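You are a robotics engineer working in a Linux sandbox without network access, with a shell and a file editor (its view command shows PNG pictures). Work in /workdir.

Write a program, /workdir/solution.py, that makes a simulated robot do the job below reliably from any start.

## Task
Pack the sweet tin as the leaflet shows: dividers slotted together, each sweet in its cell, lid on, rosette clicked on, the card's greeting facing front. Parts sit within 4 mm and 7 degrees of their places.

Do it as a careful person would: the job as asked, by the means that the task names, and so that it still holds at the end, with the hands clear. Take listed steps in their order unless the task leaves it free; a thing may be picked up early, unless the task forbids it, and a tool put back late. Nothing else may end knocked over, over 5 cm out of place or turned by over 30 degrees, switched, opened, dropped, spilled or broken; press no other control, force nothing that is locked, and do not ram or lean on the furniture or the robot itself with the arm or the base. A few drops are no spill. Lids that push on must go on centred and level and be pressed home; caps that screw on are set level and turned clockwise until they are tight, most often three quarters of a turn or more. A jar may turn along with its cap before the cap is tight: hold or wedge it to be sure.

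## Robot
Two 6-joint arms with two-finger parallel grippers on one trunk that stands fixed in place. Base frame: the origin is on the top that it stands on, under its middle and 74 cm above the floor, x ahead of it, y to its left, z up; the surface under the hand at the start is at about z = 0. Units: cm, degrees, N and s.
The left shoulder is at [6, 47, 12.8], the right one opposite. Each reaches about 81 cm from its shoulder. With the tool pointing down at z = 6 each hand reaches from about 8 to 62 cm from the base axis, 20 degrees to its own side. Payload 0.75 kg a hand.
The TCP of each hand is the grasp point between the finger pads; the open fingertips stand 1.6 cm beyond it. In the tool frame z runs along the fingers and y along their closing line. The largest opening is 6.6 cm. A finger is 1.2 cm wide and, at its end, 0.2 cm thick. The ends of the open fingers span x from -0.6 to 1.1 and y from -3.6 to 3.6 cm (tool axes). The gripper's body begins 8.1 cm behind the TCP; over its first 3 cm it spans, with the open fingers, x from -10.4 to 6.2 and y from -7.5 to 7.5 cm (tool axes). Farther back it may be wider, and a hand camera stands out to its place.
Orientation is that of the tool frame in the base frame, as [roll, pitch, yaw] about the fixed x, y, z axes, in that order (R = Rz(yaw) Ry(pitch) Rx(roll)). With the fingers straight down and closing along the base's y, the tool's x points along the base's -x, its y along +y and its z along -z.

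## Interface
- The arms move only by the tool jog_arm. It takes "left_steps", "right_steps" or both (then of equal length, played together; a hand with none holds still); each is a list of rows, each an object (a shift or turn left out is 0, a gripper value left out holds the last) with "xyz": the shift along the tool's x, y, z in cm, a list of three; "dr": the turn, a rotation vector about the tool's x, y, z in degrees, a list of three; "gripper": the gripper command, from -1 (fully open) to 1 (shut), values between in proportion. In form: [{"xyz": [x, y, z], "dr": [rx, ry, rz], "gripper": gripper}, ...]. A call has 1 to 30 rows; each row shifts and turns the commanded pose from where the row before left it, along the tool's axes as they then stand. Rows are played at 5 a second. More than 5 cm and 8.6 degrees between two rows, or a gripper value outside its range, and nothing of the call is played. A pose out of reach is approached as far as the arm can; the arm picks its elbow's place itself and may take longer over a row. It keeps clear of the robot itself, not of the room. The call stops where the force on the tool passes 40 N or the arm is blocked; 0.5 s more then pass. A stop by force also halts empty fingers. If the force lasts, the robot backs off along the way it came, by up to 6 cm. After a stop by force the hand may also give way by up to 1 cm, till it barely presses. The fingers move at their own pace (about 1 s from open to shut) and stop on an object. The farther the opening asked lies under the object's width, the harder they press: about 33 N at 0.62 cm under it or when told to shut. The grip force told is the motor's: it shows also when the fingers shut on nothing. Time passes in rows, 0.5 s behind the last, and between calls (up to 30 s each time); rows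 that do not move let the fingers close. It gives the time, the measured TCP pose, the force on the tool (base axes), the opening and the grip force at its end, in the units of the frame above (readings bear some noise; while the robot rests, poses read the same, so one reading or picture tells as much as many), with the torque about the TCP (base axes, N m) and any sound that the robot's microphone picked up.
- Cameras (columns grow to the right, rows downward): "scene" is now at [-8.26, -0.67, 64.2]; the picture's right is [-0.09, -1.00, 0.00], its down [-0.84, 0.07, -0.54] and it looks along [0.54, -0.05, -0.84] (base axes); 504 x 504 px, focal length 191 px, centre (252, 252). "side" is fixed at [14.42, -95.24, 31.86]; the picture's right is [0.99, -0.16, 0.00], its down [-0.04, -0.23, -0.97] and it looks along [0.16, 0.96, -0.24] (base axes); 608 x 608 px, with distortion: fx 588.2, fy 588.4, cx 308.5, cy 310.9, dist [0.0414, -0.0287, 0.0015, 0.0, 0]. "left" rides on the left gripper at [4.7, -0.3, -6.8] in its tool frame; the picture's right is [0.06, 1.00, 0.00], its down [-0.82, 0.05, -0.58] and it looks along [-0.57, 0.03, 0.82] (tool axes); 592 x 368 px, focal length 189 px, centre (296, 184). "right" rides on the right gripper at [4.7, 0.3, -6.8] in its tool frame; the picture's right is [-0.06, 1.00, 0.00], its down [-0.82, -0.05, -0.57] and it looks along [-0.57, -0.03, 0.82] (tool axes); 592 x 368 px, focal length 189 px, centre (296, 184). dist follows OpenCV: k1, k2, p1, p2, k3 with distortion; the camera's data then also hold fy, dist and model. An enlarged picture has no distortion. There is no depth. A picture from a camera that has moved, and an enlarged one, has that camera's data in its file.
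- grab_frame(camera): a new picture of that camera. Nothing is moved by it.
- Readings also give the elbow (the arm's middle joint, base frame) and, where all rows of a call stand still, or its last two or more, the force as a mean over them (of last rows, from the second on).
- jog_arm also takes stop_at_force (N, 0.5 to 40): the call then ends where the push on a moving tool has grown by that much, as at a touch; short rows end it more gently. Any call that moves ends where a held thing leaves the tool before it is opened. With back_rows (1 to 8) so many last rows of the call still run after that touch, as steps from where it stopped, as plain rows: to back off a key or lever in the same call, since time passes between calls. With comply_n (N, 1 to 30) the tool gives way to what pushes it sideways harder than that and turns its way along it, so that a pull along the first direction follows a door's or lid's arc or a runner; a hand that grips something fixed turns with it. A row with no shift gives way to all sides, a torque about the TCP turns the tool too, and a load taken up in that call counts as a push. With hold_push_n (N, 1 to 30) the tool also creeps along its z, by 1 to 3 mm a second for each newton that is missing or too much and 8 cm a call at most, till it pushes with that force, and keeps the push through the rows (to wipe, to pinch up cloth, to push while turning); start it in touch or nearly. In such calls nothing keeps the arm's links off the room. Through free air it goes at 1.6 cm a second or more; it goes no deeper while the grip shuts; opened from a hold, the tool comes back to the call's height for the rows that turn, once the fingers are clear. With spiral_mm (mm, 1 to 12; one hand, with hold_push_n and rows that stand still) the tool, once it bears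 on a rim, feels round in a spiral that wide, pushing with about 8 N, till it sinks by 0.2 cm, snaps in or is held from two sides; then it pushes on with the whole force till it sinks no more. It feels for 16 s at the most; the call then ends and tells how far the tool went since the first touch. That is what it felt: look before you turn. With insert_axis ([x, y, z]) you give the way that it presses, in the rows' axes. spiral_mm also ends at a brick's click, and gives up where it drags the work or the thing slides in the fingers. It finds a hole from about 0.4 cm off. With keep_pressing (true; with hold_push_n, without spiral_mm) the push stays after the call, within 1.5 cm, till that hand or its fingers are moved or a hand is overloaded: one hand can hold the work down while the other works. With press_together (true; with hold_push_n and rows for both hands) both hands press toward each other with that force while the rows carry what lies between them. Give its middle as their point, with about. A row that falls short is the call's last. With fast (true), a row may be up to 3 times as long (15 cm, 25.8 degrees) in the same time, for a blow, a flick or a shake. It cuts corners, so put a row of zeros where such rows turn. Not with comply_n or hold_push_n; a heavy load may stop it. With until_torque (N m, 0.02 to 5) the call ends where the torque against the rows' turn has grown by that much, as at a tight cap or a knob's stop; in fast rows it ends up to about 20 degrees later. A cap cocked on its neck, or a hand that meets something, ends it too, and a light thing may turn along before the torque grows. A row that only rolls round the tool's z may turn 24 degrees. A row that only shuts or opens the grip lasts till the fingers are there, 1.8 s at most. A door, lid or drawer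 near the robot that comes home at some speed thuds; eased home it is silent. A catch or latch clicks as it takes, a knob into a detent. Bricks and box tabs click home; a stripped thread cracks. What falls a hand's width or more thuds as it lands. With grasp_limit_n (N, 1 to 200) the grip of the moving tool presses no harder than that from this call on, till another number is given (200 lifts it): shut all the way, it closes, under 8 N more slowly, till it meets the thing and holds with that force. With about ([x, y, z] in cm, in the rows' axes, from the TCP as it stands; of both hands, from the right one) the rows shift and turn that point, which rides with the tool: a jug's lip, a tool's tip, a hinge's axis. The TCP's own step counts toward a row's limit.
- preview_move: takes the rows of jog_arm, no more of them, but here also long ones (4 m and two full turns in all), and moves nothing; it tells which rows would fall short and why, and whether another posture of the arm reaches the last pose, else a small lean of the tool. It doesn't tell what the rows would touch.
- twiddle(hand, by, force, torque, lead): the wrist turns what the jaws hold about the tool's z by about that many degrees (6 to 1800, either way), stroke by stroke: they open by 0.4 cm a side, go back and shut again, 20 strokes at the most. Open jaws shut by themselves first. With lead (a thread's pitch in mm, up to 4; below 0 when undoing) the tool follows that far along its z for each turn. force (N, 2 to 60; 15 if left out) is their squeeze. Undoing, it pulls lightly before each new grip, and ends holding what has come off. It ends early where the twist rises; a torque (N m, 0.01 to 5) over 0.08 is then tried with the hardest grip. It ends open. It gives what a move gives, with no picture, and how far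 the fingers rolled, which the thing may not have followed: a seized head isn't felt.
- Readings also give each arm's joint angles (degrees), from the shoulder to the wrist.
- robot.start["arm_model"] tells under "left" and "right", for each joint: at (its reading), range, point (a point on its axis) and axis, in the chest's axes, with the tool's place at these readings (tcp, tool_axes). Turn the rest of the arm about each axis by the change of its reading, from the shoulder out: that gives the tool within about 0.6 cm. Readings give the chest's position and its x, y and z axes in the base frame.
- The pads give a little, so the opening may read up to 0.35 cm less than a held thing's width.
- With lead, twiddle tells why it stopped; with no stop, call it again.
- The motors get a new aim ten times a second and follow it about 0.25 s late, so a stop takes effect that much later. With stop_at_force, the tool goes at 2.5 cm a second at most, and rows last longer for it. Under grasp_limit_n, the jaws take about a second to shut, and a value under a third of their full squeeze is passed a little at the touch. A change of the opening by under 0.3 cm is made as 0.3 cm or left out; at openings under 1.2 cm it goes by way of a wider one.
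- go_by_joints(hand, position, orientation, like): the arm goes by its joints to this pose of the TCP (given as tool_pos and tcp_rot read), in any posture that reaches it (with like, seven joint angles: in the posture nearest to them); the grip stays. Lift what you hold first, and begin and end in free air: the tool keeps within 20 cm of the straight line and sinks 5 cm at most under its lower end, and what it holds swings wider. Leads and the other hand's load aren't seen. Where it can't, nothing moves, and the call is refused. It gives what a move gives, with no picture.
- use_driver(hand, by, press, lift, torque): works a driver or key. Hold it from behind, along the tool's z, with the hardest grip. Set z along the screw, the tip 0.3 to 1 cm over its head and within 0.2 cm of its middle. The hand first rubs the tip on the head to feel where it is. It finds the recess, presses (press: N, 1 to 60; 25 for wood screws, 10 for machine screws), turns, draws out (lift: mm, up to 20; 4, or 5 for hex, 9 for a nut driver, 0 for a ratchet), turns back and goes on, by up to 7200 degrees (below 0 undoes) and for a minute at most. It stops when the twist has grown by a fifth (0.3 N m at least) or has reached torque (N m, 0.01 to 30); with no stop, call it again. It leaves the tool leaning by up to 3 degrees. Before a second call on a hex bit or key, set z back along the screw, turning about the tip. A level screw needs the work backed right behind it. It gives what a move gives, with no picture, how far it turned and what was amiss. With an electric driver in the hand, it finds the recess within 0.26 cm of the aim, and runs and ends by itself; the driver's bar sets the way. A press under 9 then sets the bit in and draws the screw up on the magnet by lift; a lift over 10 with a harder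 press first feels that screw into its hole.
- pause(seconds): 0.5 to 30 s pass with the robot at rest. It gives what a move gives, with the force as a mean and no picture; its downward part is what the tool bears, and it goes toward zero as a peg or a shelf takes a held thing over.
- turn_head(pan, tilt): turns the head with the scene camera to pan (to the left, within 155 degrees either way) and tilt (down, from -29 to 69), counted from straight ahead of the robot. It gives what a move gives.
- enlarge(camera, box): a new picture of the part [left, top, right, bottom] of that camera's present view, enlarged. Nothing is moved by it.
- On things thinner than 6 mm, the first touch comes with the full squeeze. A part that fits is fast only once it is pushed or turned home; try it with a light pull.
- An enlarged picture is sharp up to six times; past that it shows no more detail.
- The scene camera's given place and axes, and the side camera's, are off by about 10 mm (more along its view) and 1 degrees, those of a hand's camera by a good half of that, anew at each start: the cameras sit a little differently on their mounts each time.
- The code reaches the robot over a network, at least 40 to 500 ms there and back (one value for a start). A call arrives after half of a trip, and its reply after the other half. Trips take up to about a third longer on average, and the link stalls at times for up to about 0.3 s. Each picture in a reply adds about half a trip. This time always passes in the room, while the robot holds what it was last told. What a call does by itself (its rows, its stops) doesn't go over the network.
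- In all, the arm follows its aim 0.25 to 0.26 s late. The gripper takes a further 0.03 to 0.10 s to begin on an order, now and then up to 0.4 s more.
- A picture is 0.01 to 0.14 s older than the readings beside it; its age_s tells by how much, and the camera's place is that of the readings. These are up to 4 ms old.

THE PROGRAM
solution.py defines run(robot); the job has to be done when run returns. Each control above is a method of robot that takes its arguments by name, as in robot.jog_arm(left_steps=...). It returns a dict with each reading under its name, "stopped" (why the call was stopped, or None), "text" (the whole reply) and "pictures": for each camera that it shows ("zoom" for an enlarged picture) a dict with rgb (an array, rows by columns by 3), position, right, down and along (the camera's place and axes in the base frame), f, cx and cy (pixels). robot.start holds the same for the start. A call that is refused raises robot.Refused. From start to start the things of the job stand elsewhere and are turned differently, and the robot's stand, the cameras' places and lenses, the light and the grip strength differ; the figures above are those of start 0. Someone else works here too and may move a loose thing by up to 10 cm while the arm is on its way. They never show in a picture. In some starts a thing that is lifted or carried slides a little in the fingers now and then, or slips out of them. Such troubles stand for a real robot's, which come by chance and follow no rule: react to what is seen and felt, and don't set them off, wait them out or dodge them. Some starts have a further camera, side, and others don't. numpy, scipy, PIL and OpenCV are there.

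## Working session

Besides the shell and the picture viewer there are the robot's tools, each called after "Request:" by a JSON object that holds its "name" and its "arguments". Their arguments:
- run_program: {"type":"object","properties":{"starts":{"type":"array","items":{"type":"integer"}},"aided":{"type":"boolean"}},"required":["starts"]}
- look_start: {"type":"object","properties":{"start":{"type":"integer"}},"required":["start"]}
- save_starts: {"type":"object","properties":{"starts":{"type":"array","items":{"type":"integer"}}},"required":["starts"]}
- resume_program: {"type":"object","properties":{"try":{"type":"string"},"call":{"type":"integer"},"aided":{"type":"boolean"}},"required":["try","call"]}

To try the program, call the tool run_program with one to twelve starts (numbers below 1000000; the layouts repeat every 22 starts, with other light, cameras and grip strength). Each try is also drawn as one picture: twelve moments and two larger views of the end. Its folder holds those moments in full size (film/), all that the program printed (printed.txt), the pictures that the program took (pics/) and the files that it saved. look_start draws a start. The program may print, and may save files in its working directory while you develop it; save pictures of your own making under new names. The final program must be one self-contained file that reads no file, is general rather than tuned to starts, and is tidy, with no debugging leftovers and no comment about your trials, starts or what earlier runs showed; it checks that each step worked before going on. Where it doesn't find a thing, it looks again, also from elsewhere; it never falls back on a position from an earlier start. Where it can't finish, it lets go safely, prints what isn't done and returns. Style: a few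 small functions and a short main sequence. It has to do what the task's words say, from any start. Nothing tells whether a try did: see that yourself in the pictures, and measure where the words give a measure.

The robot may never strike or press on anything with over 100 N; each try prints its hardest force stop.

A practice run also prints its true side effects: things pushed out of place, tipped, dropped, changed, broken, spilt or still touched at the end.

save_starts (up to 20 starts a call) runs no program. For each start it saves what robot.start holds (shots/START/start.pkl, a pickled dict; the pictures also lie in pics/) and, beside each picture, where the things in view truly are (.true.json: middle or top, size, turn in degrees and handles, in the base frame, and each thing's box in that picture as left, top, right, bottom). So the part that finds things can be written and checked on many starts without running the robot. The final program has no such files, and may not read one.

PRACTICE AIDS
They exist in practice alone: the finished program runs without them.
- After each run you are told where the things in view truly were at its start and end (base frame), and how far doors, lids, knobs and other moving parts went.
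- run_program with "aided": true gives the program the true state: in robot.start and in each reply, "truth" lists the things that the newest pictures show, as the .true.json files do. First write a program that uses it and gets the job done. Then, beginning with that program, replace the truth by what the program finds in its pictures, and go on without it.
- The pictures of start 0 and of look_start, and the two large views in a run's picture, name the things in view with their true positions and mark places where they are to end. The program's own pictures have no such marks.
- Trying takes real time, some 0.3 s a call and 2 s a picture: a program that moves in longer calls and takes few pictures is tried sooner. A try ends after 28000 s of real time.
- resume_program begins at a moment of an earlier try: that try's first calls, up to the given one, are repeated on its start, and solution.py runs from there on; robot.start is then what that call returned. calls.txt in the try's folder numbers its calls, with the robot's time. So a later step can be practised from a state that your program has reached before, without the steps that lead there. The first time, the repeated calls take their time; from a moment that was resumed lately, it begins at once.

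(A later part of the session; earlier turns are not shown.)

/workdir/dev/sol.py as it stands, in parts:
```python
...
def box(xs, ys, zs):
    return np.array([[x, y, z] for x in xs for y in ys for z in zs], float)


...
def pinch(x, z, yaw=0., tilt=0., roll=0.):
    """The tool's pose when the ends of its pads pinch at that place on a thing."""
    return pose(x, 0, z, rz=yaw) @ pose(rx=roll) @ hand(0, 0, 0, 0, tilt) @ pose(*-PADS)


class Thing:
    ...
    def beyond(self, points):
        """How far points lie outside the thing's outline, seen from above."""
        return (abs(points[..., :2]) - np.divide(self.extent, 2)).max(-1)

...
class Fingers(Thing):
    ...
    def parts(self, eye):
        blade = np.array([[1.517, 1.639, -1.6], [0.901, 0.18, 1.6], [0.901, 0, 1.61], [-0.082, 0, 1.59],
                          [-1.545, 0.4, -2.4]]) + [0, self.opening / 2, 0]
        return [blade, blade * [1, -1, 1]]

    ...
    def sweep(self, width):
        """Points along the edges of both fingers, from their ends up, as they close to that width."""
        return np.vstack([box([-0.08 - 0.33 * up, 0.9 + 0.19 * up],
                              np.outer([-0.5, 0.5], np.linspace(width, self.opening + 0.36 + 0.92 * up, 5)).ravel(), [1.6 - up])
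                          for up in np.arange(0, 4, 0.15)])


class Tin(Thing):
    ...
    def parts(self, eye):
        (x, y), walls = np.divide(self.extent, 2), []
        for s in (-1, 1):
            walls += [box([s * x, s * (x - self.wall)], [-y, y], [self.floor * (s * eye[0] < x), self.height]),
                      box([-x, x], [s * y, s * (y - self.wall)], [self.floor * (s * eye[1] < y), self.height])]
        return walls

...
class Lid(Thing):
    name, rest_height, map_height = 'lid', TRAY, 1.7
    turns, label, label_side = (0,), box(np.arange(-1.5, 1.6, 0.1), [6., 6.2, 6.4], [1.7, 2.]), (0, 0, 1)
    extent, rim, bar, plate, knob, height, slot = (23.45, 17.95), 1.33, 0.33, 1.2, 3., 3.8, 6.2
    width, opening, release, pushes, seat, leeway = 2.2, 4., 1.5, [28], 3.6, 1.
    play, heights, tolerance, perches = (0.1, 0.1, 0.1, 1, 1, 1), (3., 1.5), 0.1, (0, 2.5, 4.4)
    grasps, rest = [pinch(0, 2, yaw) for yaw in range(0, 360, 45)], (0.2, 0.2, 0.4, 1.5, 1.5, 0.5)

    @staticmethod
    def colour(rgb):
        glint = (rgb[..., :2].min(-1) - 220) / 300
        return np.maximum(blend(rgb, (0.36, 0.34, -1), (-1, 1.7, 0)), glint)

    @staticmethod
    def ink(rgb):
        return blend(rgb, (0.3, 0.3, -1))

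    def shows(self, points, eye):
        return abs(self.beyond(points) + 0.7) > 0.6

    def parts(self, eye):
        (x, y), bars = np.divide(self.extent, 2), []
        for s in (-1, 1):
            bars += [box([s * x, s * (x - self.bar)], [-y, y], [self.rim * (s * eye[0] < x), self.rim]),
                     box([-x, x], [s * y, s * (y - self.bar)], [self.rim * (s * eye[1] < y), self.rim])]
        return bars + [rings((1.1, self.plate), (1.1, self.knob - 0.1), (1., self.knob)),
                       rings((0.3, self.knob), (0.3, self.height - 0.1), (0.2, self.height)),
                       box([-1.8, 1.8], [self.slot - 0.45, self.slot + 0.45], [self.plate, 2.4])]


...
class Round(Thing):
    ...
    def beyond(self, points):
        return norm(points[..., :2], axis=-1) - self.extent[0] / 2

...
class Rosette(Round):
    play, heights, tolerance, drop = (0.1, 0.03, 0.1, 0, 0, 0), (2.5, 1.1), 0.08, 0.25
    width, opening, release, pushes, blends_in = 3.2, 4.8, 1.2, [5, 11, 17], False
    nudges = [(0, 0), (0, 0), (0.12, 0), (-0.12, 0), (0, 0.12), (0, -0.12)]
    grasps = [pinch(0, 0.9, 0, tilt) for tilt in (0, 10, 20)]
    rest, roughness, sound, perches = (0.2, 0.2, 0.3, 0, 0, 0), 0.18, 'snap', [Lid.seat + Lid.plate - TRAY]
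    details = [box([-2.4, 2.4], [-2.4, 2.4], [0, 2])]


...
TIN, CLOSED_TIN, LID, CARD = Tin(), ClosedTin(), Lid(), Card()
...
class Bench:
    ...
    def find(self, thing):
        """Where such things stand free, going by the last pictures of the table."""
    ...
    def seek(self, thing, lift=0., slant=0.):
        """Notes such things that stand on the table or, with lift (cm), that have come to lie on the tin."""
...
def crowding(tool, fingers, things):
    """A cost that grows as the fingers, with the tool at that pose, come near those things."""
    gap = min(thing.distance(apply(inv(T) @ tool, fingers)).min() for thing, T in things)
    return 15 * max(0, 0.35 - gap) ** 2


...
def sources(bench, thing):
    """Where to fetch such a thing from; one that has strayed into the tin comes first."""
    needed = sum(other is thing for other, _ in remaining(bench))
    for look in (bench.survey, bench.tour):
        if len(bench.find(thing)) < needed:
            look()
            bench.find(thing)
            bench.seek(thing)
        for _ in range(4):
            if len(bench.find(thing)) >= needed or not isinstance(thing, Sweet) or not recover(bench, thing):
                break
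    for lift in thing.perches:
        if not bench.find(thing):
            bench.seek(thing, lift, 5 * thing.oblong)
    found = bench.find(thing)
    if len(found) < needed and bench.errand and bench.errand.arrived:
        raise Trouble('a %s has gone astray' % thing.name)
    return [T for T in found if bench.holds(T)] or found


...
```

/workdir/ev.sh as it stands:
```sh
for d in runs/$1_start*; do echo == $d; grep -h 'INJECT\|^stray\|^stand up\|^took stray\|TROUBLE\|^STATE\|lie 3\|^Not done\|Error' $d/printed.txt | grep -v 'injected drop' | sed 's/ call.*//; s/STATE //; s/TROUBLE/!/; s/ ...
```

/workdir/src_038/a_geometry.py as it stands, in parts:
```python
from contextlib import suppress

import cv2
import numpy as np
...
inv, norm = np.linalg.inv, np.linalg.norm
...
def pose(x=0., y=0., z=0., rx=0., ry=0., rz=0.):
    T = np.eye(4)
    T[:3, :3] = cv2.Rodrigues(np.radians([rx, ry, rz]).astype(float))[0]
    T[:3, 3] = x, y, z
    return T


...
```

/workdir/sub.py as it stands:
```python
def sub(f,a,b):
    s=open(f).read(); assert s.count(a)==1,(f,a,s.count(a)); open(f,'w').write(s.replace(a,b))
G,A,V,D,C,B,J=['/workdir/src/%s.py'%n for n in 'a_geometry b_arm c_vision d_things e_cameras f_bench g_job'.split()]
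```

View /workdir/v/a.png

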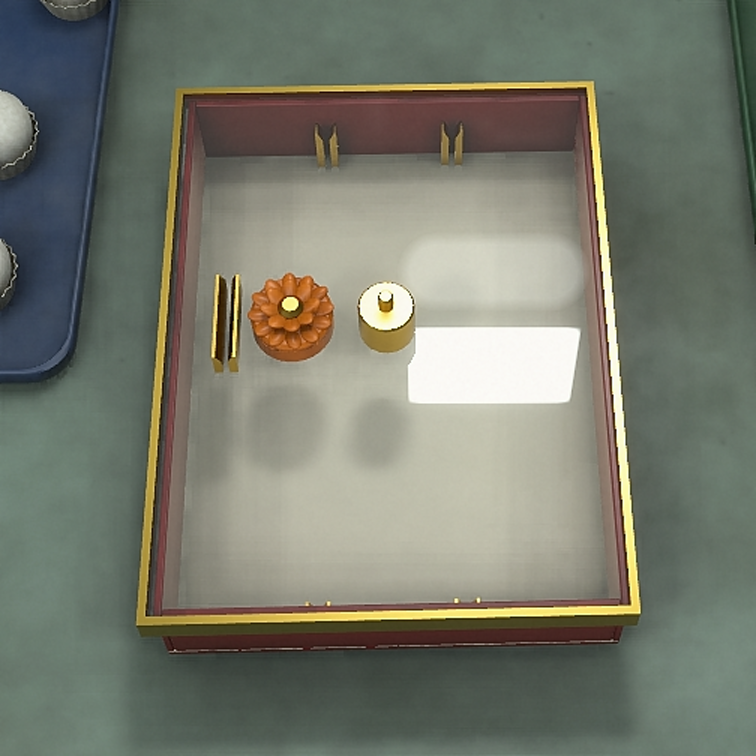

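```bash
cd /workdir && head -14 src/a_geometry.py && cat > e1.py <<'E'
from sub import *
sub(J,'''    for lift in thing.perches:
        if not bench.find(thing):
            bench.seek(thing, lift, 5 * thing.oblong)
''','''    for views, lift in product((bench.views, bench.tiles), thing.perches):
        if not bench.find(thing):
            bench.views = views
            bench.seek(thing, lift, 5 * thing.oblong)
''')
sub(G,"from contextlib import suppress\n","from contextlib import suppress\nfrom itertools import product\n")
sub(D,"[5, 11, 17]","[5, 11]")
sub(D,'''        return abs(self.beyond(points) + 0.7) > 0.6

''','''        return abs(self.beyond(points) + 0.7) > 0.6

    def distance(self, points):
        knob = np.maximum(norm(points[..., :2], axis=-1) - 1.1, points[..., 2] - self.knob)
        return np.minimum(knob, (abs(points - [0, self.slot, 0]) - self.holder).max(-1))

''')
sub(D,"box([-1.8, 1.8], [self.slot - 0.45, self.slot + 0.45], [self.plate, 2.4])]","box(*np.outer(self.holder[:2], [-1, 1]), [self.plate, self.holder[2]]) + [0, self.slot, 0]]")
sub(D,"    extent, rim, bar, plate, knob, height, slot = (23.45, 17.95), 1.33, 0.33, 1.2, 3., 3.8, 6.2\n",
"    extent, rim, bar, plate, knob, height = (23.45, 17.95), 1.33, 0.33, 1.2, 3., 3.8\n    slot, holder = 6.2, (1.8, 0.45, 2.4)\n")
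E
python e1.py && python build.py && cp dev/exp_full.py dev/exp.py && python - <<'E'
import sys; sys.path.insert(0,'dev')
from dbg import *
print(LID.parts(np.array([0,0,20.]))[-1])
f=Fingers(4.8).sweep(3.2)
for yaw in (0,45,90): print(crowding(pose(0,4.06,1.2)@pinch(0,.9,yaw),f,[(LID,np.eye(4))]))
f=Fingers(CARD.opening).sweep(.2)
print([round(crowding(pose(0,6.2,1.2)@g,f,[(LID,np.eye(4))]),2) for g in CARD.grasps])
E
grep -h '^plan card' runs/04[14]*/printed.txt | cut -c1-140
```

```text
from contextlib import suppress

import cv2
import numpy as np
from scipy.spatial.transform import Rotation

inv, norm = np.linalg.inv, np.linalg.norm


class Trouble(Exception):
    """A step did not work out."""


# ---------------------------------------------------------------- geometry (cm, degrees)
[[-1.8   5.75  1.2 ]
 [-1.8   5.75  2.4 ]
 [-1.8   6.65  1.2 ]
 [-1.8   6.65  2.4 ]
 [ 1.8   5.75  1.2 ]
 [ 1.8   5.75  2.4 ]
 [ 1.8   6.65  1.2 ]
 [ 1.8   6.65  2.4 ]]
9.231603749999994
9.58163007527155
0
[0, 0, 0, 0, 0, 0]
plan card right 9.82 [ 18.85 -41.97   0.75  -0.     0.   -90.24] [ 26.51  -0.98   4.8   -0.    -0.   -90.12] [  -0.   -0. -180.]
plan card right 10.07 [ 19.72 -43.36   0.5   -0.     0.   -89.89] [ 26.59  -2.33   4.8   -0.    -0.   -90.17] [  -0.   -0. -180.]
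plan card right 7.34 [ 26.57  -2.71   4.85   0.26  -0.14 -90.09] [ 26.62  -2.38   4.8   -0.    -0.   -90.43] [  -0.   -0. -180.]
plan card right 10.13 [ 20.65 -43.57  -0.17   0.    -0.   -89.6 ] [ 26.74  -2.27   4.8   -0.    -0.   -90.32] [  -0.   -0. -180.]
plan card right 10.0 [ 20.69 -42.58   0.72  -0.    -0.   -89.7 ] [ 25.92  -0.62   4.8    0.     0.   -89.56] [  -0.   -0. -180.]
plan card right 7.45 [ 25.9  -37.82   0.75  -0.    -0.   -90.35] [ 27.     0.02   4.8    0.     0.   -89.79] [  -0.   -0. -180.]
plan card right 7.46 [ 27.19 -37.43   0.87  -0.    -0.   -88.93] [ 26.     0.38   4.8    0.     0.   -89.46] [  -0.   -0. -180.]
```

Request:
{"name": "run_program", "arguments": {"starts": [107,108,109,110,111,112,113,114]}}

```text
start 107: the program ran to its end; ended at 1532 s after 1127 calls; force stops 0; side effects: none; picture: runs/047_start107/film.png
truly, at the start (base frame, cm): sweet tin middle [41.2, -3.6, 2.3], turned -97.0 degrees; long divider middle [47.8, 25.5, 1.6], turned -90.0 degrees; long divider middle [51.3, 25.5, 1.6], turned -90.0 degrees; short divider middle [25.3, -28.0, 1.6], turned -90.0 degrees; short divider middle [28.7, -28.0, 1.6], turned -90.0 degrees; short divider middle [32.1, -28.0, 1.6], turned -90.0 degrees; carrot barfi middle [30.2, 37.3, 2.1], turned -45.0 degrees; pista peda middle [12.3, 20.6, 1.7], turned 27.0 degrees; coconut laddoo middle [26.8, 15.0, 2.1], turned 98.0 degrees; carrot barfi middle [19.8, 25.3, 1.7], turned 95.0 degrees; besan laddoo middle [27.0, 22.1, 2.1], turned 152.0 degrees; carrot barfi middle [40.8, 36.0, 2.1], turned 51.0 degrees; besan laddoo middle [20.3, 17.8, 1.7], turned 95.0 degrees; pista peda middle [33.8, 22.0, 2.1], turned -121.0 degrees; coconut laddoo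 middle [33.8, 15.0, 2.1], turned 4.0 degrees; besan laddoo middle [40.8, 29.0, 2.1], turned 98.0 degrees
truly, at the end (base frame, cm): sweet tin middle [19.0, -2.3, 2.3], turned -91.0 degrees; long divider middle [21.7, -2.4, 1.8], turned -91.0 degrees; long divider middle [16.2, -2.3, 1.8], turned -91.0 degrees; short divider middle [19.0, 3.2, 1.8], turned 179.0 degrees; short divider middle [18.9, -7.8, 1.8], turned 179.0 degrees; short divider middle [19.0, -2.4, 1.8], turned 179.0 degrees; carrot barfi middle [19.0, 0.5, 2.3], turned -76.0 degrees; pista peda middle [24.6, 0.2, 2.3], turned 102.0 degrees; coconut laddoo middle [13.6, 6.0, 2.3], turned 112.0 degrees; carrot barfi middle [24.2, -10.6, 2.3], turned -70.0 degrees; besan laddoo middle [13.4, 0.5, 2.3], turned 165.0 degrees; carrot barfi middle [24.5, 5.9, 2.3], turned -70.0 degrees; besan laddoo middle [19.1, 6.0, 2.3], turned 95.0 degrees; pista peda middle [18.8, -10.6, 2.3], turned 77.0 degrees; coconut laddoo middle [24.3, -5.2, 2.3], turned 19.0 degrees; besan laddoo middle [18.8, -5.1, 2.3], turned 82.0 degrees
nspect card 1.16 [0.86 0.9 ] [ 0.04 -0.03  0.06  0.19  0.12  0.32]
STATE s20 call 1126 time 1527.2
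------------------------------------------------------------------------------------------------------------------------------------------------------------------------------------------------------------------------------------------------------------------------------------------------------------------------------------------------------------------------------------------------------------------------------------------------------------------------------------------------------------------------------------------------------------------------------------------------------------------------------------------------------------------------------------------------------------------------------------------------------------------------------------------------------------------------------------------------------------------------------------------------------------------------------------------------------------------------------------------------------------------------------------------------------------------------------------------------------------------------------------------------------------------------------------------------------------------------------------------------------------------------------------------------------------------------------------------------------------------------------------------------------------------------------------------------------------------------------------------------------------------------------------------------------------------------------------------------------------------------------------------------------------------------------------------------------------------------------------------------------------------------------------------------------------------------------------------------------------------------------------------------------------------------------------------------------------------------------------------------------------------------------------------------------------------------------------------------------------------------------------------------------------------------------------------------------------------------------------------------------------------------------------------------------------------------------------------------------------------------------------------------------------------------------------------------------------------------------------------------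

start 108: the program ran to its end; ended at 1556 s after 1044 calls; force stops 0; side effects: none; picture: runs/047_start108/film.png
truly, at the start (base frame, cm): sweet tin middle [34.9, -4.3, 2.3], turned -97.0 degrees; long divider middle [42.8, 25.5, 1.6], turned -90.0 degrees; long divider middle [46.3, 25.5, 1.6], turned -90.0 degrees; short divider middle [20.3, -28.0, 1.6], turned -90.0 degrees; short divider middle [23.7, -28.0, 1.6], turned -90.0 degrees; short divider middle [27.1, -28.0, 1.6], turned -90.0 degrees; carrot barfi middle [21.8, 36.0, 2.1], turned -90.0 degrees; pista peda middle [8.4, 32.8, 1.7], turned 149.0 degrees; coconut laddoo middle [21.8, 15.0, 2.1], turned 98.0 degrees; carrot barfi middle [20.7, 21.3, 2.1], turned 53.0 degrees; besan laddoo middle [10.3, 19.1, 1.7], turned -71.0 degrees; carrot barfi middle [35.8, 36.0, 2.1], turned 51.0 degrees; besan laddoo middle [28.8, 29.0, 2.1], turned 145.0 degrees; pista peda middle [27.4, 20.9, 2.1], turned -118.0 degrees; coconut laddoo middle [28.8, 15.0, 2.1], turned 4.0 degrees; besan laddoo middle [35.8, 29.0, 2.1], turned 98.0 degrees
truly, at the end (base frame, cm): sweet tin middle [19.4, -1.9, 2.3], turned -91.0 degrees; long divider middle [22.1, -1.8, 1.8], turned -91.0 degrees; long divider middle [16.6, -1.8, 1.8], turned -91.0 degrees; short divider middle [19.4, 3.8, 1.8], turned 179.0 degrees; short divider middle [19.3, -7.4, 1.8], turned 179.0 degrees; short divider middle [19.4, -1.8, 1.8], turned 179.0 degrees; carrot barfi middle [24.7, -10.2, 2.3], turned 75.0 degrees; pista peda middle [13.8, -4.4, 2.3], turned -168.0 degrees; coconut laddoo middle [24.8, -4.6, 2.3], turned 128.0 degrees; carrot barfi middle [24.9, 6.4, 2.3], turned -23.0 degrees;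 besan laddoo middle [19.4, -4.6, 2.3], turned -40.0 degrees; carrot barfi middle [19.4, 0.8, 2.3], turned 21.0 degrees; besan laddoo middle [13.9, 1.1, 2.3], turned 145.0 degrees; pista peda middle [24.9, 0.8, 2.3], turned -73.0 degrees; coconut laddoo middle [13.8, -10.0, 2.3], turned 109.0 degrees; besan laddoo middle [19.4, 6.6, 2.3], turned 68.0 degrees
nspect card 1.19 [0.9  0.91] [ 0.18 -0.04  0.06  0.19 -0.33  0.18]
STATE s20 call 1043 time 1550.7
--------------------------------------------------------------------------------------------------------------------------------------------------------------------------------------------------------------------------------------------------------------------------------------------------------------------------------------------------------------------------------------------------------------------------------------------------------------------------------------------------------------------------------------------------------------------------------------------------------------------------------------------------------------------------------------------------------------------------------------------------------------------------------------------------------------------------------------------------------------------------------------------------------------------------------------------------------------------------------------------------------------------------------------------------------------------------------------------------------------------------------------------------------------------------------------------------------------------------------------------------------------------------------------------------------------------------------------------------------------------------------------------------------------------------------------------------------------------------------------------------------------------------------------------------------------------------------------------------------------------------------------------------------------------------------------------------------------------------------------------------------------------------------------------------------------------------------------------------------------------------------------------------------------------------------------------------------------------------------------------------------------------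----------------------------------------------------------------------------------------------------------------------------------------------------------------------------------------------------------------------------------------------------------------------------------------------------------------------------------------------------------------------------------------------------------------------------------------------------------------------------

start 109: the program ran to its end; ended at 1435 s after 1009 calls; force stops 0; side effects: none; picture: runs/047_start109/film.png
truly, at the start (base frame, cm): sweet tin middle [40.3, 1.7, 2.3], turned -96.0 degrees; long divider middle [47.8, 30.5, 1.6], turned -90.0 degrees; long divider middle [51.3, 30.5, 1.6], turned -90.0 degrees; short divider middle [25.3, -23.0, 1.6], turned -90.0 degrees; short divider middle [28.7, -23.0, 1.6], turned -90.0 degrees; short divider middle [32.1, -23.0, 1.6], turned -90.0 degrees; carrot barfi middle [12.8, 25.6, 1.7], turned -65.0 degrees; pista peda middle [18.2, 41.2, 1.7], turned -65.0 degrees; coconut laddoo middle [26.8, 20.0, 2.1], turned 98.0 degrees; carrot barfi middle [25.3, 36.3, 2.1], turned 79.0 degrees; besan laddoo middle [26.9, 27.1, 2.1], turned 137.0 degrees; carrot barfi middle [40.8, 41.0, 2.1], turned 51.0 degrees; besan laddoo middle [33.8, 34.0, 2.1], turned 145.0 degrees; pista peda middle [19.5, 27.7, 1.7], turned 155.0 degrees; coconut laddoo middle [33.8, 20.0, 2.1], turned 4.0 degrees; besan laddoo middle [40.8, 34.0, 2.1], turned 98.0 degrees
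truly, at the end (base frame, cm): sweet tin middle [19.6, -0.8, 2.3], turned -90.0 degrees; long divider middle [22.3, -0.7, 1.8], turned -90.0 degrees; long divider middle [16.8, -0.8, 1.8], turned -90.0 degrees; short divider middle [19.5, 4.7, 1.8], turned -180.0 degrees; short divider middle [19.6, -6.2, 1.8], turned -180.0 degrees; short divider middle [19.6, -0.7, 1.8], turned -180.0 degrees; carrot barfi middle [25.0, 7.4, 2.3], turned -126.0 degrees; pista peda middle [14.1, -3.4, 2.3], turned -79.0 degrees; coconut laddoo middle [14.0, 7.5, 2.3], turned 99.0 degrees; carrot barfi middle [25.0, -9.0, 2.3], turned -116.0 degrees; besan laddoo middle [19.6, 7.6, 2.3], turned 123.0 degrees; carrot barfi middle [19.6, 1.9, 2.3], turned 22.0 degrees; besan laddoo middle [14.1, 2.1, 2.3], turned 145.0 degrees; pista peda middle [19.6, -8.9, 2.3], turned -9.0 degrees; coconut laddoo middle [25.1, -3.4, 2.3], turned 20.0 degrees; besan laddoo middle [19.5, -3.6, 2.3], turned 69.0 degrees
nspect card 1.21 [0.91 0.93] [-0.13 -0.03  0.08 -3.13 -0.02  0.14]
STATE s20 call 1008 time 1429.9
------------------------------------------------------------------------------------------------------------------------------------------------------------------------------------------------------------------------------------------------------------------------------------------------------------------------------------------------------------------------------------------------------------------------------------------------------------------------------------------------------------------------------------------------------------------------------------------------------------------------------------------------------------------------------------------------------------------------------------------------------------------------------------------------------------------------------------------------------------------------------------------------------------------------------------------------------------------------------------------------------------------------------------------------------------------------------------------------------------------------------------------------------------------------------------------------------------------------------------------------------------------------------------------------------------------------------------------------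------------------------------------------------------------------------------------------------------------------------------------------------------------------------------------------------------------------------------------------------------------------------------------------------------------------------------------------------------------------------------------------------------------------------------------------------------------------------------------------------------------------------------------------------------------------------------------------------------------------------------------------------------------------------------------------------------------------------------------------------------------------------------------------------------------------------------------------------------------------------------------------------------------------------------------------------------------------------------------------------------------------------------------------------------------------------------------------------------------------------------------------------

start 110: the program ran to its end; ended at 1458 s after 927 calls; force stops 0; side effects: none; picture: runs/047_start110/film.png
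truly, at the start (base frame, cm): sweet tin middle [37.6, -2.7, 2.3], turned -90.0 degrees; long divider middle [42.8, 25.5, 1.6], turned -90.0 degrees; long divider middle [46.3, 25.5, 1.6], turned -90.0 degrees; short divider middle [20.2, -27.6, 1.6], turned -90.0 degrees; short divider middle [23.6, -27.6, 1.6], turned -90.0 degrees; short divider middle [27.0, -27.6, 1.6], turned -90.0 degrees; carrot barfi middle [28.3, 31.4, 2.1], turned 180.0 degrees; pista peda middle [8.5, 23.3, 1.7], turned 55.0 degrees; coconut laddoo middle [21.8, 15.0, 2.1], turned 98.0 degrees; carrot barfi middle [15.1, 19.5, 1.7], turned -160.0 degrees; besan laddoo middle [11.7, 30.7, 1.7], turned 67.0 degrees; carrot barfi middle [35.8, 36.0, 2.1], turned 51.0 degrees; besan laddoo middle [29.1, 22.8, 2.1], turned 87.0 degrees; pista peda middle [21.4, 27.7, 2.1], turned 114.0 degrees; coconut laddoo middle [28.8, 15.0, 2.1], turned 4.0 degrees; besan laddoo middle [35.8, 29.0, 2.1], turned 98.0 degrees
truly, at the end (base frame, cm): sweet tin middle [20.4, -2.1, 2.3], turned -89.0 degrees; long divider middle [23.1, -2.0, 1.8], turned -89.0 degrees; long divider middle [17.6, -2.0, 1.8], turned -89.0 degrees; short divider middle [20.3, 3.5, 1.8], turned -179.0 degrees; short divider middle [20.5, -7.5, 1.8], turned -179.0 degrees; short divider middle [20.3, -2.0, 1.8], turned -180.0 degrees; carrot barfi middle [25.9, -10.3, 2.3], turned -15.0 degrees; pista peda middle [20.4, -10.3, 2.3], turned -80.0 degrees; coconut laddoo middle [14.8, 6.2, 2.3], turned 114.0 degrees; carrot barfi middle [25.6, 6.2, 2.3], turned 141.0 degrees; besan laddoo middle [14.8, 0.7, 2.3], turned 113.0 degrees; carrot barfi middle [20.3, 0.7, 2.3], turned 22.0 degrees; besan laddoo middle [20.2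, 6.1, 2.3], turned 72.0 degrees; pista peda middle [14.9, -4.8, 2.3], turned 130.0 degrees; coconut laddoo middle [15.0, -10.4, 2.3], turned 110.0 degrees; besan laddoo middle [20.3, -4.7, 2.3], turned 84.0 degrees
inspect card 0.99 [0.79 0.69] [ 0.25 -0.07  0.05  0.15  0.08  0.16]
STATE s20 call 926 time 1452.8
---------------------------------------------------------------------------------------------------------------------------------------------------------------------------------------------------------------------------------------------------------------------------------------------------------------------------------------------------------------------------------------------------------------------------------------------------------------------------------------------------------------------------------------------------------------------------------------------------------------------------------------------------------------------------------------------------------------------------------------------------------------------------------------------------------------------------------------------------------------------------------------------------------------------------------------------------------------------------------------------------------------------------------------------------------------------------------------------------------------------------------------------------------------------------------------------------------------------------------------------------------------------------------------------------------------------------------------------------------------------------------------------------------------------------------------------------------------------------------------------------------------------------------------------------------------------------------------------------------------------------------------------------------------------------------------------------------------------------------------------------------------------------------------------------------------------------------------------------------------------------------------------------------------------------------------------------------------------------------------------------------------------------------------------------------------------------------------------------------------------------------------------------------------------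---------------------------------------------------------------------------------------------------------------------------------------------------------------------------------------------------------------------------------------------------------------------------------------------------------------------------

start 111: the program ran to its end; ended at 1293 s after 995 calls; force stops 0; side effects: none; picture: runs/047_start111/film.png
truly, at the start (base frame, cm): sweet tin middle [36.3, -5.4, 2.3], turned -90.0 degrees; long divider middle [42.8, 25.5, 1.6], turned -90.0 degrees; long divider middle [46.3, 25.5, 1.6], turned -90.0 degrees; short divider middle [20.3, -28.0, 1.6], turned -90.0 degrees; short divider middle [23.7, -28.0, 1.6], turned -90.0 degrees; short divider middle [27.1, -28.0, 1.6], turned -90.0 degrees; carrot barfi middle [14.6, 28.6, 1.7], turned 41.0 degrees; pista peda middle [9.3, 18.5, 1.7], turned 176.0 degrees; coconut laddoo middle [21.8, 15.0, 2.1], turned 98.0 degrees; carrot barfi middle [22.9, 36.4, 2.1], turned -42.0 degrees; besan laddoo middle [22.4, 26.5, 2.1], turned 116.0 degrees; carrot barfi middle [35.8, 36.0, 2.1], turned 51.0 degrees; besan laddoo middle [28.8, 29.0, 2.1], turned 145.0 degrees; pista peda middle [6.3, 32.1, 1.7], turned -78.0 degrees; coconut laddoo middle [28.8, 15.0, 2.1], turned 4.0 degrees; besan laddoo middle [35.8, 29.0, 2.1], turned 98.0 degrees
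truly, at the end (base frame, cm): sweet tin middle [20.2, -2.2, 2.3], turned -91.0 degrees; long divider middle [23.0, -2.3, 1.8], turned -91.0 degrees; long divider middle [17.5, -2.2, 1.8], turned -91.0 degrees; short divider middle [20.3, 3.3, 1.8], turned 179.0 degrees; short divider middle [20.1, -7.7, 1.8], turned 179.0 degrees; short divider middle [20.2, -2.3, 1.8], turned 179.0 degrees; carrot barfi middle [20.3, 0.5, 2.3], turned 55.0 degrees; pista peda middle [20.1, -10.5, 2.3], turned 40.0 degrees; coconut laddoo middle [14.8, 6.2, 2.3], turned 112.0 degrees; carrot barfi middle [25.7, 5.9, 2.3], turned -147.0 degrees; besan laddoo middle [20.0, -4.9, 2.3], turned 116.0 degrees; carrot barfi middle [25.4, -10.5, 2.3], turned -160.0 degrees; besan laddoo middle [14.7, 0.7, 2.3], turned 144.0 degrees; pista peda middle [25.8, 0.4, 2.3], turned 11.0 degrees; coconut laddoo middle [14.6, -10.5, 2.3], turned 107.0 degrees; besan laddoo middle [20.3, 6.1, 2.3], turned 67.0 degrees
inspect card 1.22 [0.92 0.93] [-0.1  -0.03  0.06 -3.4  -0.03  0.23]
STATE s20 call 994 time 1288.6
------------------------------------------------------------------------------------------------------------------------------------------------------------------------------------------------------------------------------------------------------------------------------------------------------------------------------------------------------------------------------------------------------------------------------------------------------------------------------------------------------------------------------------------------------------------------------------------------------------------------------------------------------------------------------------------------------------------------------------------------------------------------------------------------------------------------------------------------------------------------------------------------------------------------------------------------------------------------------------------------------------------------------------------------------------------------------------------------------------------------------------------------------------------------------------------------------------------------------------------------------------------------------------------------------------------------------------------------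------------------------------------------------------------------------------------------------------------------------------------------------------------------------------------------------------------------------------------------------------------------------------------------------------------------------------------------------------------------------------------------------------------------------------------------------------------------------------------------------------------------------------------------------------------------------------------------------------------------------------------------------------------------------------------------------------------------------------------------------------------------------------------------------------------------------------------------------------------------------------------------------------------------------------------------------------------------------------------------------------------------------------------------------------------------------------------------------------------------------------------------------

start 112: the program ran to its end; ended at 1852 s after 1155 calls; force stops 0; side effects: none; picture: runs/047_start112/film.png
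truly, at the start (base frame, cm): sweet tin middle [43.6, -5.3, 2.3], turned -90.0 degrees; long divider middle [47.8, 25.5, 1.6], turned -90.0 degrees; long divider middle [51.3, 25.5, 1.6], turned -90.0 degrees; short divider middle [25.3, -28.0, 1.6], turned -90.0 degrees; short divider middle [28.7, -28.0, 1.6], turned -90.0 degrees; short divider middle [32.1, -28.0, 1.6], turned -90.0 degrees; carrot barfi middle [33.3, 38.2, 2.1], turned 66.0 degrees; pista peda middle [14.8, 17.6, 1.7], turned -32.0 degrees; coconut laddoo middle [26.8, 15.0, 2.1], turned 98.0 degrees; carrot barfi middle [20.3, 31.1, 1.7], turned -178.0 degrees; besan laddoo middle [26.1, 31.1, 2.1], turned 99.0 degrees; carrot barfi middle [40.8, 36.0, 2.1], turned 51.0 degrees; besan laddoo middle [33.8, 29.0, 2.1], turned 145.0 degrees; pista peda middle [33.8, 22.0, 2.1], turned -121.0 degrees; coconut laddoo middle [33.8, 15.0, 2.1], turned 4.0 degrees; besan laddoo middle [40.8, 29.0, 2.1], turned 98.0 degrees
truly, at the end (base frame, cm): sweet tin middle [18.5, -2.1, 2.3], turned -91.0 degrees; long divider middle [21.2, -2.1, 1.8], turned -91.0 degrees; long divider middle [15.7, -2.0, 1.8], turned -91.0 degrees; short divider middle [18.6, 3.4, 1.8], turned 179.0 degrees; short divider middle [18.4, -7.6, 1.8], turned 179.0 degrees; short divider middle [18.5, -2.1, 1.8], turned 179.0 degrees; carrot barfi middle [18.5, 0.6, 2.3], turned 36.0 degrees; pista peda middle [24.0, 0.5, 2.3], turned 43.0 degrees; coconut laddoo middle [13.2, 6.3, 2.3], turned 113.0 degrees; carrot barfi middle [24.0, 6.1, 2.3], turned 97.0 degrees; besan laddoo middle [13.0, 0.8, 2.3], turned 98.0 degrees; carrot barfi middle [23.8, -10.3, 2.3], turned -161.0 degrees; besan laddoo middle [18.4, -4.8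, 2.3], turned 129.0 degrees; pista peda middle [12.9, -4.8, 2.3], turned -107.0 degrees; coconut laddoo middle [23.9, -5.0, 2.3], turned 19.0 degrees; besan laddoo middle [18.6, 6.3, 2.3], turned 68.0 degrees
inspect card 1.2 [0.89 0.93] [ 0.02 -0.05  0.05  0.35  0.03 -0.21]
STATE s20 call 1154 time 1846.2
---------------------------------------------------------------------------------------------------------------------------------------------------------------------------------------------------------------------------------------------------------------------------------------------------------------------------------------------------------------------------------------------------------------------------------------------------------------------------------------------------------------------------------------------------------------------------------------------------------------------------------------------------------------------------------------------------------------------------------------------------------------------------------------------------------------------------------------------------------------------------------------------------------------------------------------------------------------------------------------------------------------------------------------------------------------------------------------------------------------------------------------------------------------------------------------------------------------------------------------------------------------------------------------------------------------------------------------------------------------------------------------------------------------------------------------------------------------------------------------------------------------------------------------------------------------------------------------------------------------------------------------------------------------------------------------------------------------------------------------------------------------------------------------------------------------------------------------------------------------------------------------------------------------------------------------------------------------------------------------------------------------------------------------------------------------------------------------------------------------------------------------------------------------------------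---------------------------------------------------------------------------------------------------------------------------------------------------------------------------------------------------------------------------------------------------------------------------------------------------------------------

start 113: the program ran to its end; ended at 352 s after 239 calls; force stops 0; side effects: none; picture: runs/047_start113/film.png
truly, at the start (base frame, cm): sweet tin middle [40.2, 1.2, 2.3], turned 3.0 degrees; long divider middle [47.8, 30.5, 1.6], turned -90.0 degrees; long divider middle [51.3, 30.5, 1.6], turned -90.0 degrees; short divider middle [25.3, -23.0, 1.6], turned -90.0 degrees; short divider middle [28.7, -23.0, 1.6], turned -90.0 degrees; short divider middle [32.1, -23.0, 1.6], turned -90.0 degrees; carrot barfi middle [33.7, 39.1, 2.1], turned 152.0 degrees; pista peda middle [18.9, 41.8, 1.7], turned -71.0 degrees; coconut laddoo middle [26.8, 20.0, 2.1], turned 98.0 degrees; carrot barfi middle [12.7, 32.5, 1.7], turned -79.0 degrees; besan laddoo middle [19.0, 35.2, 1.7], turned 119.0 degrees; carrot barfi middle [40.8, 41.0, 2.1], turned 51.0 degrees; besan laddoo middle [32.8, 25.6, 2.1], turned 0.0 degrees; pista peda middle [16.8, 25.3, 1.7], turned 147.0 degrees; coconut laddoo middle [33.8, 20.0, 2.1], turned 4.0 degrees; besan laddoo middle [40.8, 34.0, 2.1], turned 98.0 degrees
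truly, at the end (base frame, cm): sweet tin middle [21.4, 3.1, 2.3], turned 1.0 degrees; long divider middle [47.8, 30.5, 1.6], turned -90.0 degrees; long divider middle [51.3, 30.5, 1.6], turned -90.0 degrees; short divider middle [25.3, -23.0, 1.6], turned -90.0 degrees; short divider middle [28.7, -23.0, 1.6], turned -90.0 degrees; short divider middle [32.1, -23.0, 1.6], turned -90.0 degrees; carrot barfi middle [33.7, 39.1, 2.1], turned 152.0 degrees; pista peda middle [18.9, 41.8, 1.7], turned -71.0 degrees; coconut laddoo middle [26.8, 20.0, 2.1], turned 98.0 degrees; carrot barfi middle [12.7, 32.5, 1.7], turned -79.0 degrees; besan laddoo middle [19.0, 35.2, 1.7], turned 119.0 degrees; carrot barfi middle [40.8, 41.0, 2.1], turned 51.0 degrees; besan laddoo middle [32.8, 25.6, 2.1], turned 0.0 degrees; pista peda middle [16.8, 25.3, 1.7], turned 147.0 degrees; coconut laddoo middle [33.8, 20.0, 2.1], turned 4.0 degrees; besan laddoo middle [40.8, 34.0, 2.1], turned 98.0 degrees
a peda, pista peda, pista peda, coconut laddoo, coconut laddoo, coconut laddoo, lid, rosette, card
-------------------------------------------------------------------------------------------------------------------------------------------------------------------------------------------------------------------------------------------------------------------------------------------------------------------------------------------------------------------------------------------------------------------------------------------------------------------------------------------------------------------------------------------------------------------------------------------------------------------------------------------------------------------------------------------------------------------------------------------------------------------------------------------------------------------------------------------------------------------------------------------------------------------------------------------------------------------------------------------------------------------------------------------------------------------------------------------------------------------------------------------------------------------------------------------------------------------------------------------------------------------------------------------------------------------------------------------------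-----------------------------------------------------------------------------------------------------------------------------------------------------------------------------------------------------------------------------------------------------------------------------------------------------------------------------------------------------------------------------------------------------------------------------------------------------------------------------------------------------------------------------------------------------------------------------------------------------------------------------------------------------------------------------------------------------------------------------------------------------------------------------------------------------------------------------------------------------------------------------------------------------------------------------------------------------------------------------------------------------------------------------------------------------------------------------------------------------------------------------------------------

start 114: the program ran to its end; ended at 1474 s after 1122 calls; force stops 0; side effects: none; picture: runs/047_start114/film.png
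truly, at the start (base frame, cm): sweet tin middle [41.6, 0.9, 2.3], turned -94.0 degrees; long divider middle [47.8, 30.5, 1.6], turned -90.0 degrees; long divider middle [51.3, 30.5, 1.6], turned -90.0 degrees; short divider middle [25.3, -23.0, 1.6], turned -90.0 degrees; short divider middle [28.7, -23.0, 1.6], turned -90.0 degrees; short divider middle [32.1, -23.0, 1.6], turned -90.0 degrees; carrot barfi middle [19.5, 43.6, 1.7], turned 17.0 degrees; pista peda middle [12.4, 24.6, 1.7], turned -96.0 degrees; coconut laddoo middle [26.8, 20.0, 2.1], turned 98.0 degrees; carrot barfi middle [20.2, 30.8, 1.7], turned -91.0 degrees; besan laddoo middle [26.2, 43.4, 2.1], turned -176.0 degrees; carrot barfi middle [40.8, 41.0, 2.1], turned 51.0 degrees; besan laddoo middle [33.8, 34.0, 2.1], turned 145.0 degrees; pista peda middle [33.8, 27.0, 2.1], turned -121.0 degrees; coconut laddoo middle [33.8, 20.0, 2.1], turned 4.0 degrees; besan laddoo middle [40.8, 34.0, 2.1], turned 98.0 degrees
truly, at the end (base frame, cm): sweet tin middle [21.6, -0.6, 2.3], turned -90.0 degrees; long divider middle [24.3, -0.7, 1.8], turned -90.0 degrees; long divider middle [18.8, -0.7, 1.8], turned -90.0 degrees; short divider middle [21.6, 4.8, 1.8], turned -180.0 degrees; short divider middle [21.5, -6.3, 1.8], turned -180.0 degrees; short divider middle [21.5, -0.8, 1.8], turned -180.0 degrees; carrot barfi middle [21.5, 2.1, 2.3], turned -2.0 degrees; pista peda middle [21.5, -8.9, 2.3], turned 116.0 degrees; coconut laddoo middle [16.1, -9.0, 2.3], turned -156.0 degrees; carrot barfi middle [27.1, 7.7, 2.3], turned 180.0 degrees; besan laddoo middle [16.0, 1.9, 2.3], turned 170.0 degrees; carrot barfi middle [27.0, -8.9, 2.3], turned -160.0 degrees; besan laddoo middle [21.5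, 7.6, 2.3], turned 115.0 degrees; pista peda middle [16.1, -3.4, 2.3], turned -121.0 degrees; coconut laddoo middle [27.1, -3.5, 2.3], turned 20.0 degrees; besan laddoo middle [21.5, -3.6, 2.3], turned 68.0 degrees
nspect card 1.18 [0.89 0.9 ] [ 0.09  0.01  0.05 -1.45 -0.12  0.04]
STATE s20 call 1121 time 1469.2
---------------------------------------------------------------------------------------------------------------------------------------------------------------------------------------------------------------------------------------------------------------------------------------------------------------------------------------------------------------------------------------------------------------------------------------------------------------------------------------------------------------------------------------------------------------------------------------------------------------------------------------------------------------------------------------------------------------------------------------------------------------------------------------------------------------------------------------------------------------------------------------------------------------------------------------------------------------------------------------------------------------------------------------------------------------------------------------------------------------------------------------------------------------------------------------------------------------------------------------------------------------------------------------------------------------------------------------------------------------------------------------------------------------------------------------------------------------------------------------------------------------------------------------------------------------------------------------------------------------------------------------------------------------------------------------------------------------------------------------------------------------------------------------------------------------------------------------------------------------------------------------------------------------------------------------------------------------------------------------------------------------------------------------------------------------------------------------------------------------------------------------------------------------------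---------------------------------------------------------------------------------------------------------------------------------------------------------------------------------------------------------------------------------------------------------------------------------------------------------------------------
```

```bash
cd /workdir; bash ev.sh 047 700; grep -v '^---' runs/047_start113/printed.txt | cut -c1-170 | head -70
```

```text
== runs/047_start107
! the left hand does not see the tin where it should be|s0|s1|s2|s3|s4|s5|s6|s7|s8|s9|s10|s11|s12|! stopped in row 13 the held thing left the tool| #289|stray G 3 [21.77 -8.56 4.7 ] 4.0 8.4|stand up 0.19 [-10.47 -18.13 -59.37] [-0.01 0.01 0. ] 4.7 4.0 [36. -7.5 1.75]|took 3.65|s13|s14|s15|s16|s17|s18|s19|s20|

== runs/047_start108
s0|s1|s2|s3|s4|s5|s6|s7|s8|s9|s10|s11|s12|s13|! stopped in row 9 the held thing left the tool|! out of reach| #273|stray G 3 [ 8.95 32.67 1.74] 4.0 10.1|s14|! stopped in row 7 the held thing left the tool|s15|s16|s17|s18|s19|s20|

== runs/047_start109
s0|s1|s2|s3|s4|s5|s6|s7|s8|s9|s10|s11|s12|s13|s14|s15|s16|s17|s18|s19|s20|

== runs/047_start110
s0|s1|s2|s3|s4|s5|s6|s7|s8|s9|s10|s11|s12|s13|s14|s15|s16|s17|s18|s19|s20|

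== runs/047_start111
s0|s1|s2|s3|s4|s5|s6|s7|s8|s9|s10|s11|s12|s13|s14|s15|s16|s17|s18|s19|s20|

== runs/047_start112
! the left hand does not see the tin where it should be|s0|s1|s2|s3|s4|s5|s6|s7|s8|! stopped in row 8 the held thing left the tool|s9|s10|s11|s12|s13|s14|s15|s16|! stopped in row 18 the held thing left the tool|! the right arm fell short: stopped in row 7 (right hand): the held thing left the tool|s17|s18|s19|s20|

== runs/047_start113
s0|! the long divider is not where it was|Not done, as the long divider is not where it was: long divider, long divider, short divider, short |

== runs/047_start114
s0|s1|s2|s3|s4|s5|! the R is not where it was|s6|s7|s8|s9|s10|s11|s12|s13|s14|s15|s16|s17|s18|s19|s20|

  #1 tin q0.96 w0.87 n404 d [ 1.48 -0.13 -0.94 -0.36  0.05 -0.67]
tin [40.58  0.85  0.    0.    0.    2.33] berth [22.  2.  0.  0.  0.  0.]
  #2 tin q0.89 w0.76 n172 d [ 0.03 -0.58  0.94  0.59 -3.86 -4.33]
  #3 tin q0.92 w0.79 n236 d [ 0.03 -0.1  -0.08  0.71 -0.4   0.25]
  #4 tin q0.85 w0.66 n198 d [ 0.33 -0.28 -0.19 -0.38  0.23 -0.51]
calibrated left 3 0.84 [ 0.   -0.49  0.56  3.82  0.66  0.23] [ 1.91 -1.47  0.05  0.    0.    2.95] 3 [ 0.18  0.38  0.44  0.18  0.1  -0.35] [0.   0.01 0.02]
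  #5 tin q0.74 w0.63 n171 d [ 0.3  -0.03  0.21  0.   -0.   -0.01]
  #6 tin q0.90 w0.83 n245 d [-0.02 -0.04 -0.03  0.   -0.   -0.12]
  #7 tin q0.83 w0.72 n221 d [-0.    0.1   0.   -0.   -0.    0.25]
took tin 0.28 [-0.14  0.01 -0.07 -0.09 -0.08  0.12]
  #8 tin q0.96 w0.87 n488 d [ 0.38  0.44 -0.08  0.08 -0.25  0.58]
  #9 tin q0.93 w0.86 n297 d [ 0.03 -0.4  -0.04  0.38 -0.36  0.06]
  #10 tin q0.92 w0.86 n197 d [-0.03  0.04 -0.07 -0.37 -0.53 -0.12]
  #11 tin q0.98 w0.87 n292 d [-0.03 -0.12 -0.07 -0.55 -0.05 -0.15]
  #12 tin q0.93 w0.83 n334 d [-0.17  0.02  0.05  0.44 -0.11 -0.2 ]
  #13 tin q0.97 w0.89 n310 d [ 0.    0.03 -0.04 -0.16  0.34  0.16]
  #14 tin q0.95 w0.81 n176 d [ 0.06 -0.2  -0.16 -0.49 -0.09 -0.19]
calibrated left 6 0.59 [ 0.    0.13 -0.34  4.26  0.79  1.68] [ 1.66 -0.02  0.1   0.    0.    1.41] 6 [ 0.18  0.38  0.45  0.19  0.14 -0.35] [0.   0.01 0.01]
  #15 tin q0.90 w0.78 n268 d [ 0.05  0.52 -1.66 -1.27 -3.2   3.21]
  #16 tin q0.90 w0.75 n171 d [ 0.08  0.16 -0.14  0.64 -0.08  0.17]
  #17 tin q0.99 w0.91 n324 d [ 0.09 -0.04 -0.17  0.17 -0.21  0.03]
  #18 tin q0.94 w0.85 n338 d [ 0.06  0.09  0.16 -0.68  0.14  0.32]
  #19 tin q0.95 w0.85 n260 d [ 0.04 -0.05 -0.03  0.02 -0.01 -0.1 ]
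  #20 tin q0.93 w0.75 n165 d [ 0.03  0.27 -0.16  0.53 -0.01 -0.04]
calibrated right 6 0.87 [ 0.    0.01 -0.82  3.09  0.49  0.82] [ 1.05  0.03  0.12  0.    0.   -1.78] 6 [ 0.75 -0.14 -1.04 -0.08  0.15  0.13] [0.01 0.02 0.02]
  #21 tin q0.96 w0.86 n488 d [ 0.38  0.44 -0.    0.   -0.    0.58]
ready [21.78  2.84  0.    0.    0.    0.58]
STATE s0 call 89 time 144.7
  #22 scene long divider q0.94 n198 [51.71 30.04  0.61 89.6 ]
  #23 scene long divider q0.95 n202 [48.25 30.08  0.58 89.57]
plan long divider left 4.23 [ 48.25  30.08   0.58   0.     0.   -90.43] [21.75  5.59  0.6   0.    0.    0.58] [ 0. -0.  0.]
  #32 long divider q0.15 w0.00 n384 d [ 0.1  -0.2  -0.63  0.    0.   -0.71]
TROUBLE the long divider is not where it was
  #33 tin q0.96 w0.87 n488 d [ 0.38  0.44 -0.   -0.01 -0.01  0.58]
tin [21.78  2.84  0.    0.    0.    0.58] berth [22.  2.  0.  0.  0.  0.]
  #34 scene long divider q0.94 n195 [51.72 30.04  0.52 89.67]
  #35 scene long divider q0.97 n203 [48.24 30.07  0.52 89.62]
  #38 scene long divider q0.73 n399 [ 25.44 -26.09   0.57  89.57]
plan long divider right 4.17 [ 25.44 -26.09   0.57   0.     0.    89.57] [21.75  5.59  0.6   0.    0.    0.58] [ 0. -0.  0.]
  #44 long divider q0.46 w0.38 n455 d [-0.78  0.11  0.67  0.   -0.   -0.38]
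TROUBLE the long divider is not where it was
  #45 tin q0.96 w0.86 n488 d [0.38 0.44 0.   0.   0.01 0.58]
tin [21.78  2.84  0.    0.    0.    0.58] berth [22.  2.  0.  0.  0.  0.]
  #46 scene long divider q0.94 n202 [51.72 30.04  0.52 89.67]
  #47 scene long divider q0.97 n202 [48.25 30.07  0.51 89.63]
plan long divider left 4.23 [ 51.72  30.04   0.52  -0.     0.   -90.33] [21.75  5.59  0.6   0.    0.    0.58] [ 0. -0.  0.]
  #56 long divider q0.17 w0.00 n391 d [ 0.96 -0.18  0.33  0.    0.   -0.79]
TROUBLE the long divider is not where it was
  #57 tin q0.96 w0.86 n488 d [ 0.38  0.44 -0.   -0.    0.    0.58]
tin [21.78  2.84  0.    0.    0.    0.58] berth [22.  2.  0.  0.  0.  0.]
  #58 scene long divider q0.94 n196 [51.72 30.04  0.52 89.66]
  #59 scene long divider q0.97 n202 [48.26 30.08  0.5  89.63]
plan long divider left 4.34 [51.72 30.04  0.52  0.    0.   89.66] [21.75  5.59  0.6   0.    0.    0.58] [ 0. -0.  0.]
  #68 long divider q0.16 w0.15 n444 d [-2.05  0.05 -1.2  -0.    0.   -1.48]
TROUBLE the long divider is not where it was
  #69 tin q0.96 w0.87 n488 d [ 0.38  0.44 -0.    0.01 -0.    0.58]
tin [21.78  2.84  0.    0.    0.    0.58] berth [22.  2.  0.  0.  0.  0.]
  #70 scene long divider q0.95 n195 [51.74 30.05  0.51 89.67]
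  #71 scene long divider q0.94 n205 [48.26 30.08  0.5  89.63]
plan long divider left 4.35 [48.26 30.08  0.5   0.    0.   89.63] [21.75  5.59  0.6   0.    0.    0.58] [ 0. -0.  0.]
  #80 long divider q0.09 w0.00 n402 d [ 0.    0.26 -0.05 -0.    0.    0.03]
TROUBLE the long divider is not where it was
  #81 tin q0.96 w0.88 n488 d [ 0.38  0.44  0.   -0.01 -0.    0.58]
tin [21.78  2.84  0.    0.    0.    0.58] berth [22.  2.  0.  0.  0.  0.]
  #82 scene long divider q0.94 n196 [51.72 30.04  0.53 89.66]
  #83 scene long divider q0.98 n202 [48.26 30.08  0.5  89.62]
  #91 scene long divider q0.51 n204 [48.18 19.01  0.51 89.65]
plan long divider left 4.4 [ 48.26  30.08   0.5   -0.     0.   -90.38] [21.75  5.59  0.6   0.    0.    0.58] [ 0. 10.  0.]
  #92 long divider q0.13 w0.00 n369 d [ 0.08 -0.25 -0.74  0.    0.   -0.58]
TROUBLE the long divider is not where it was
```

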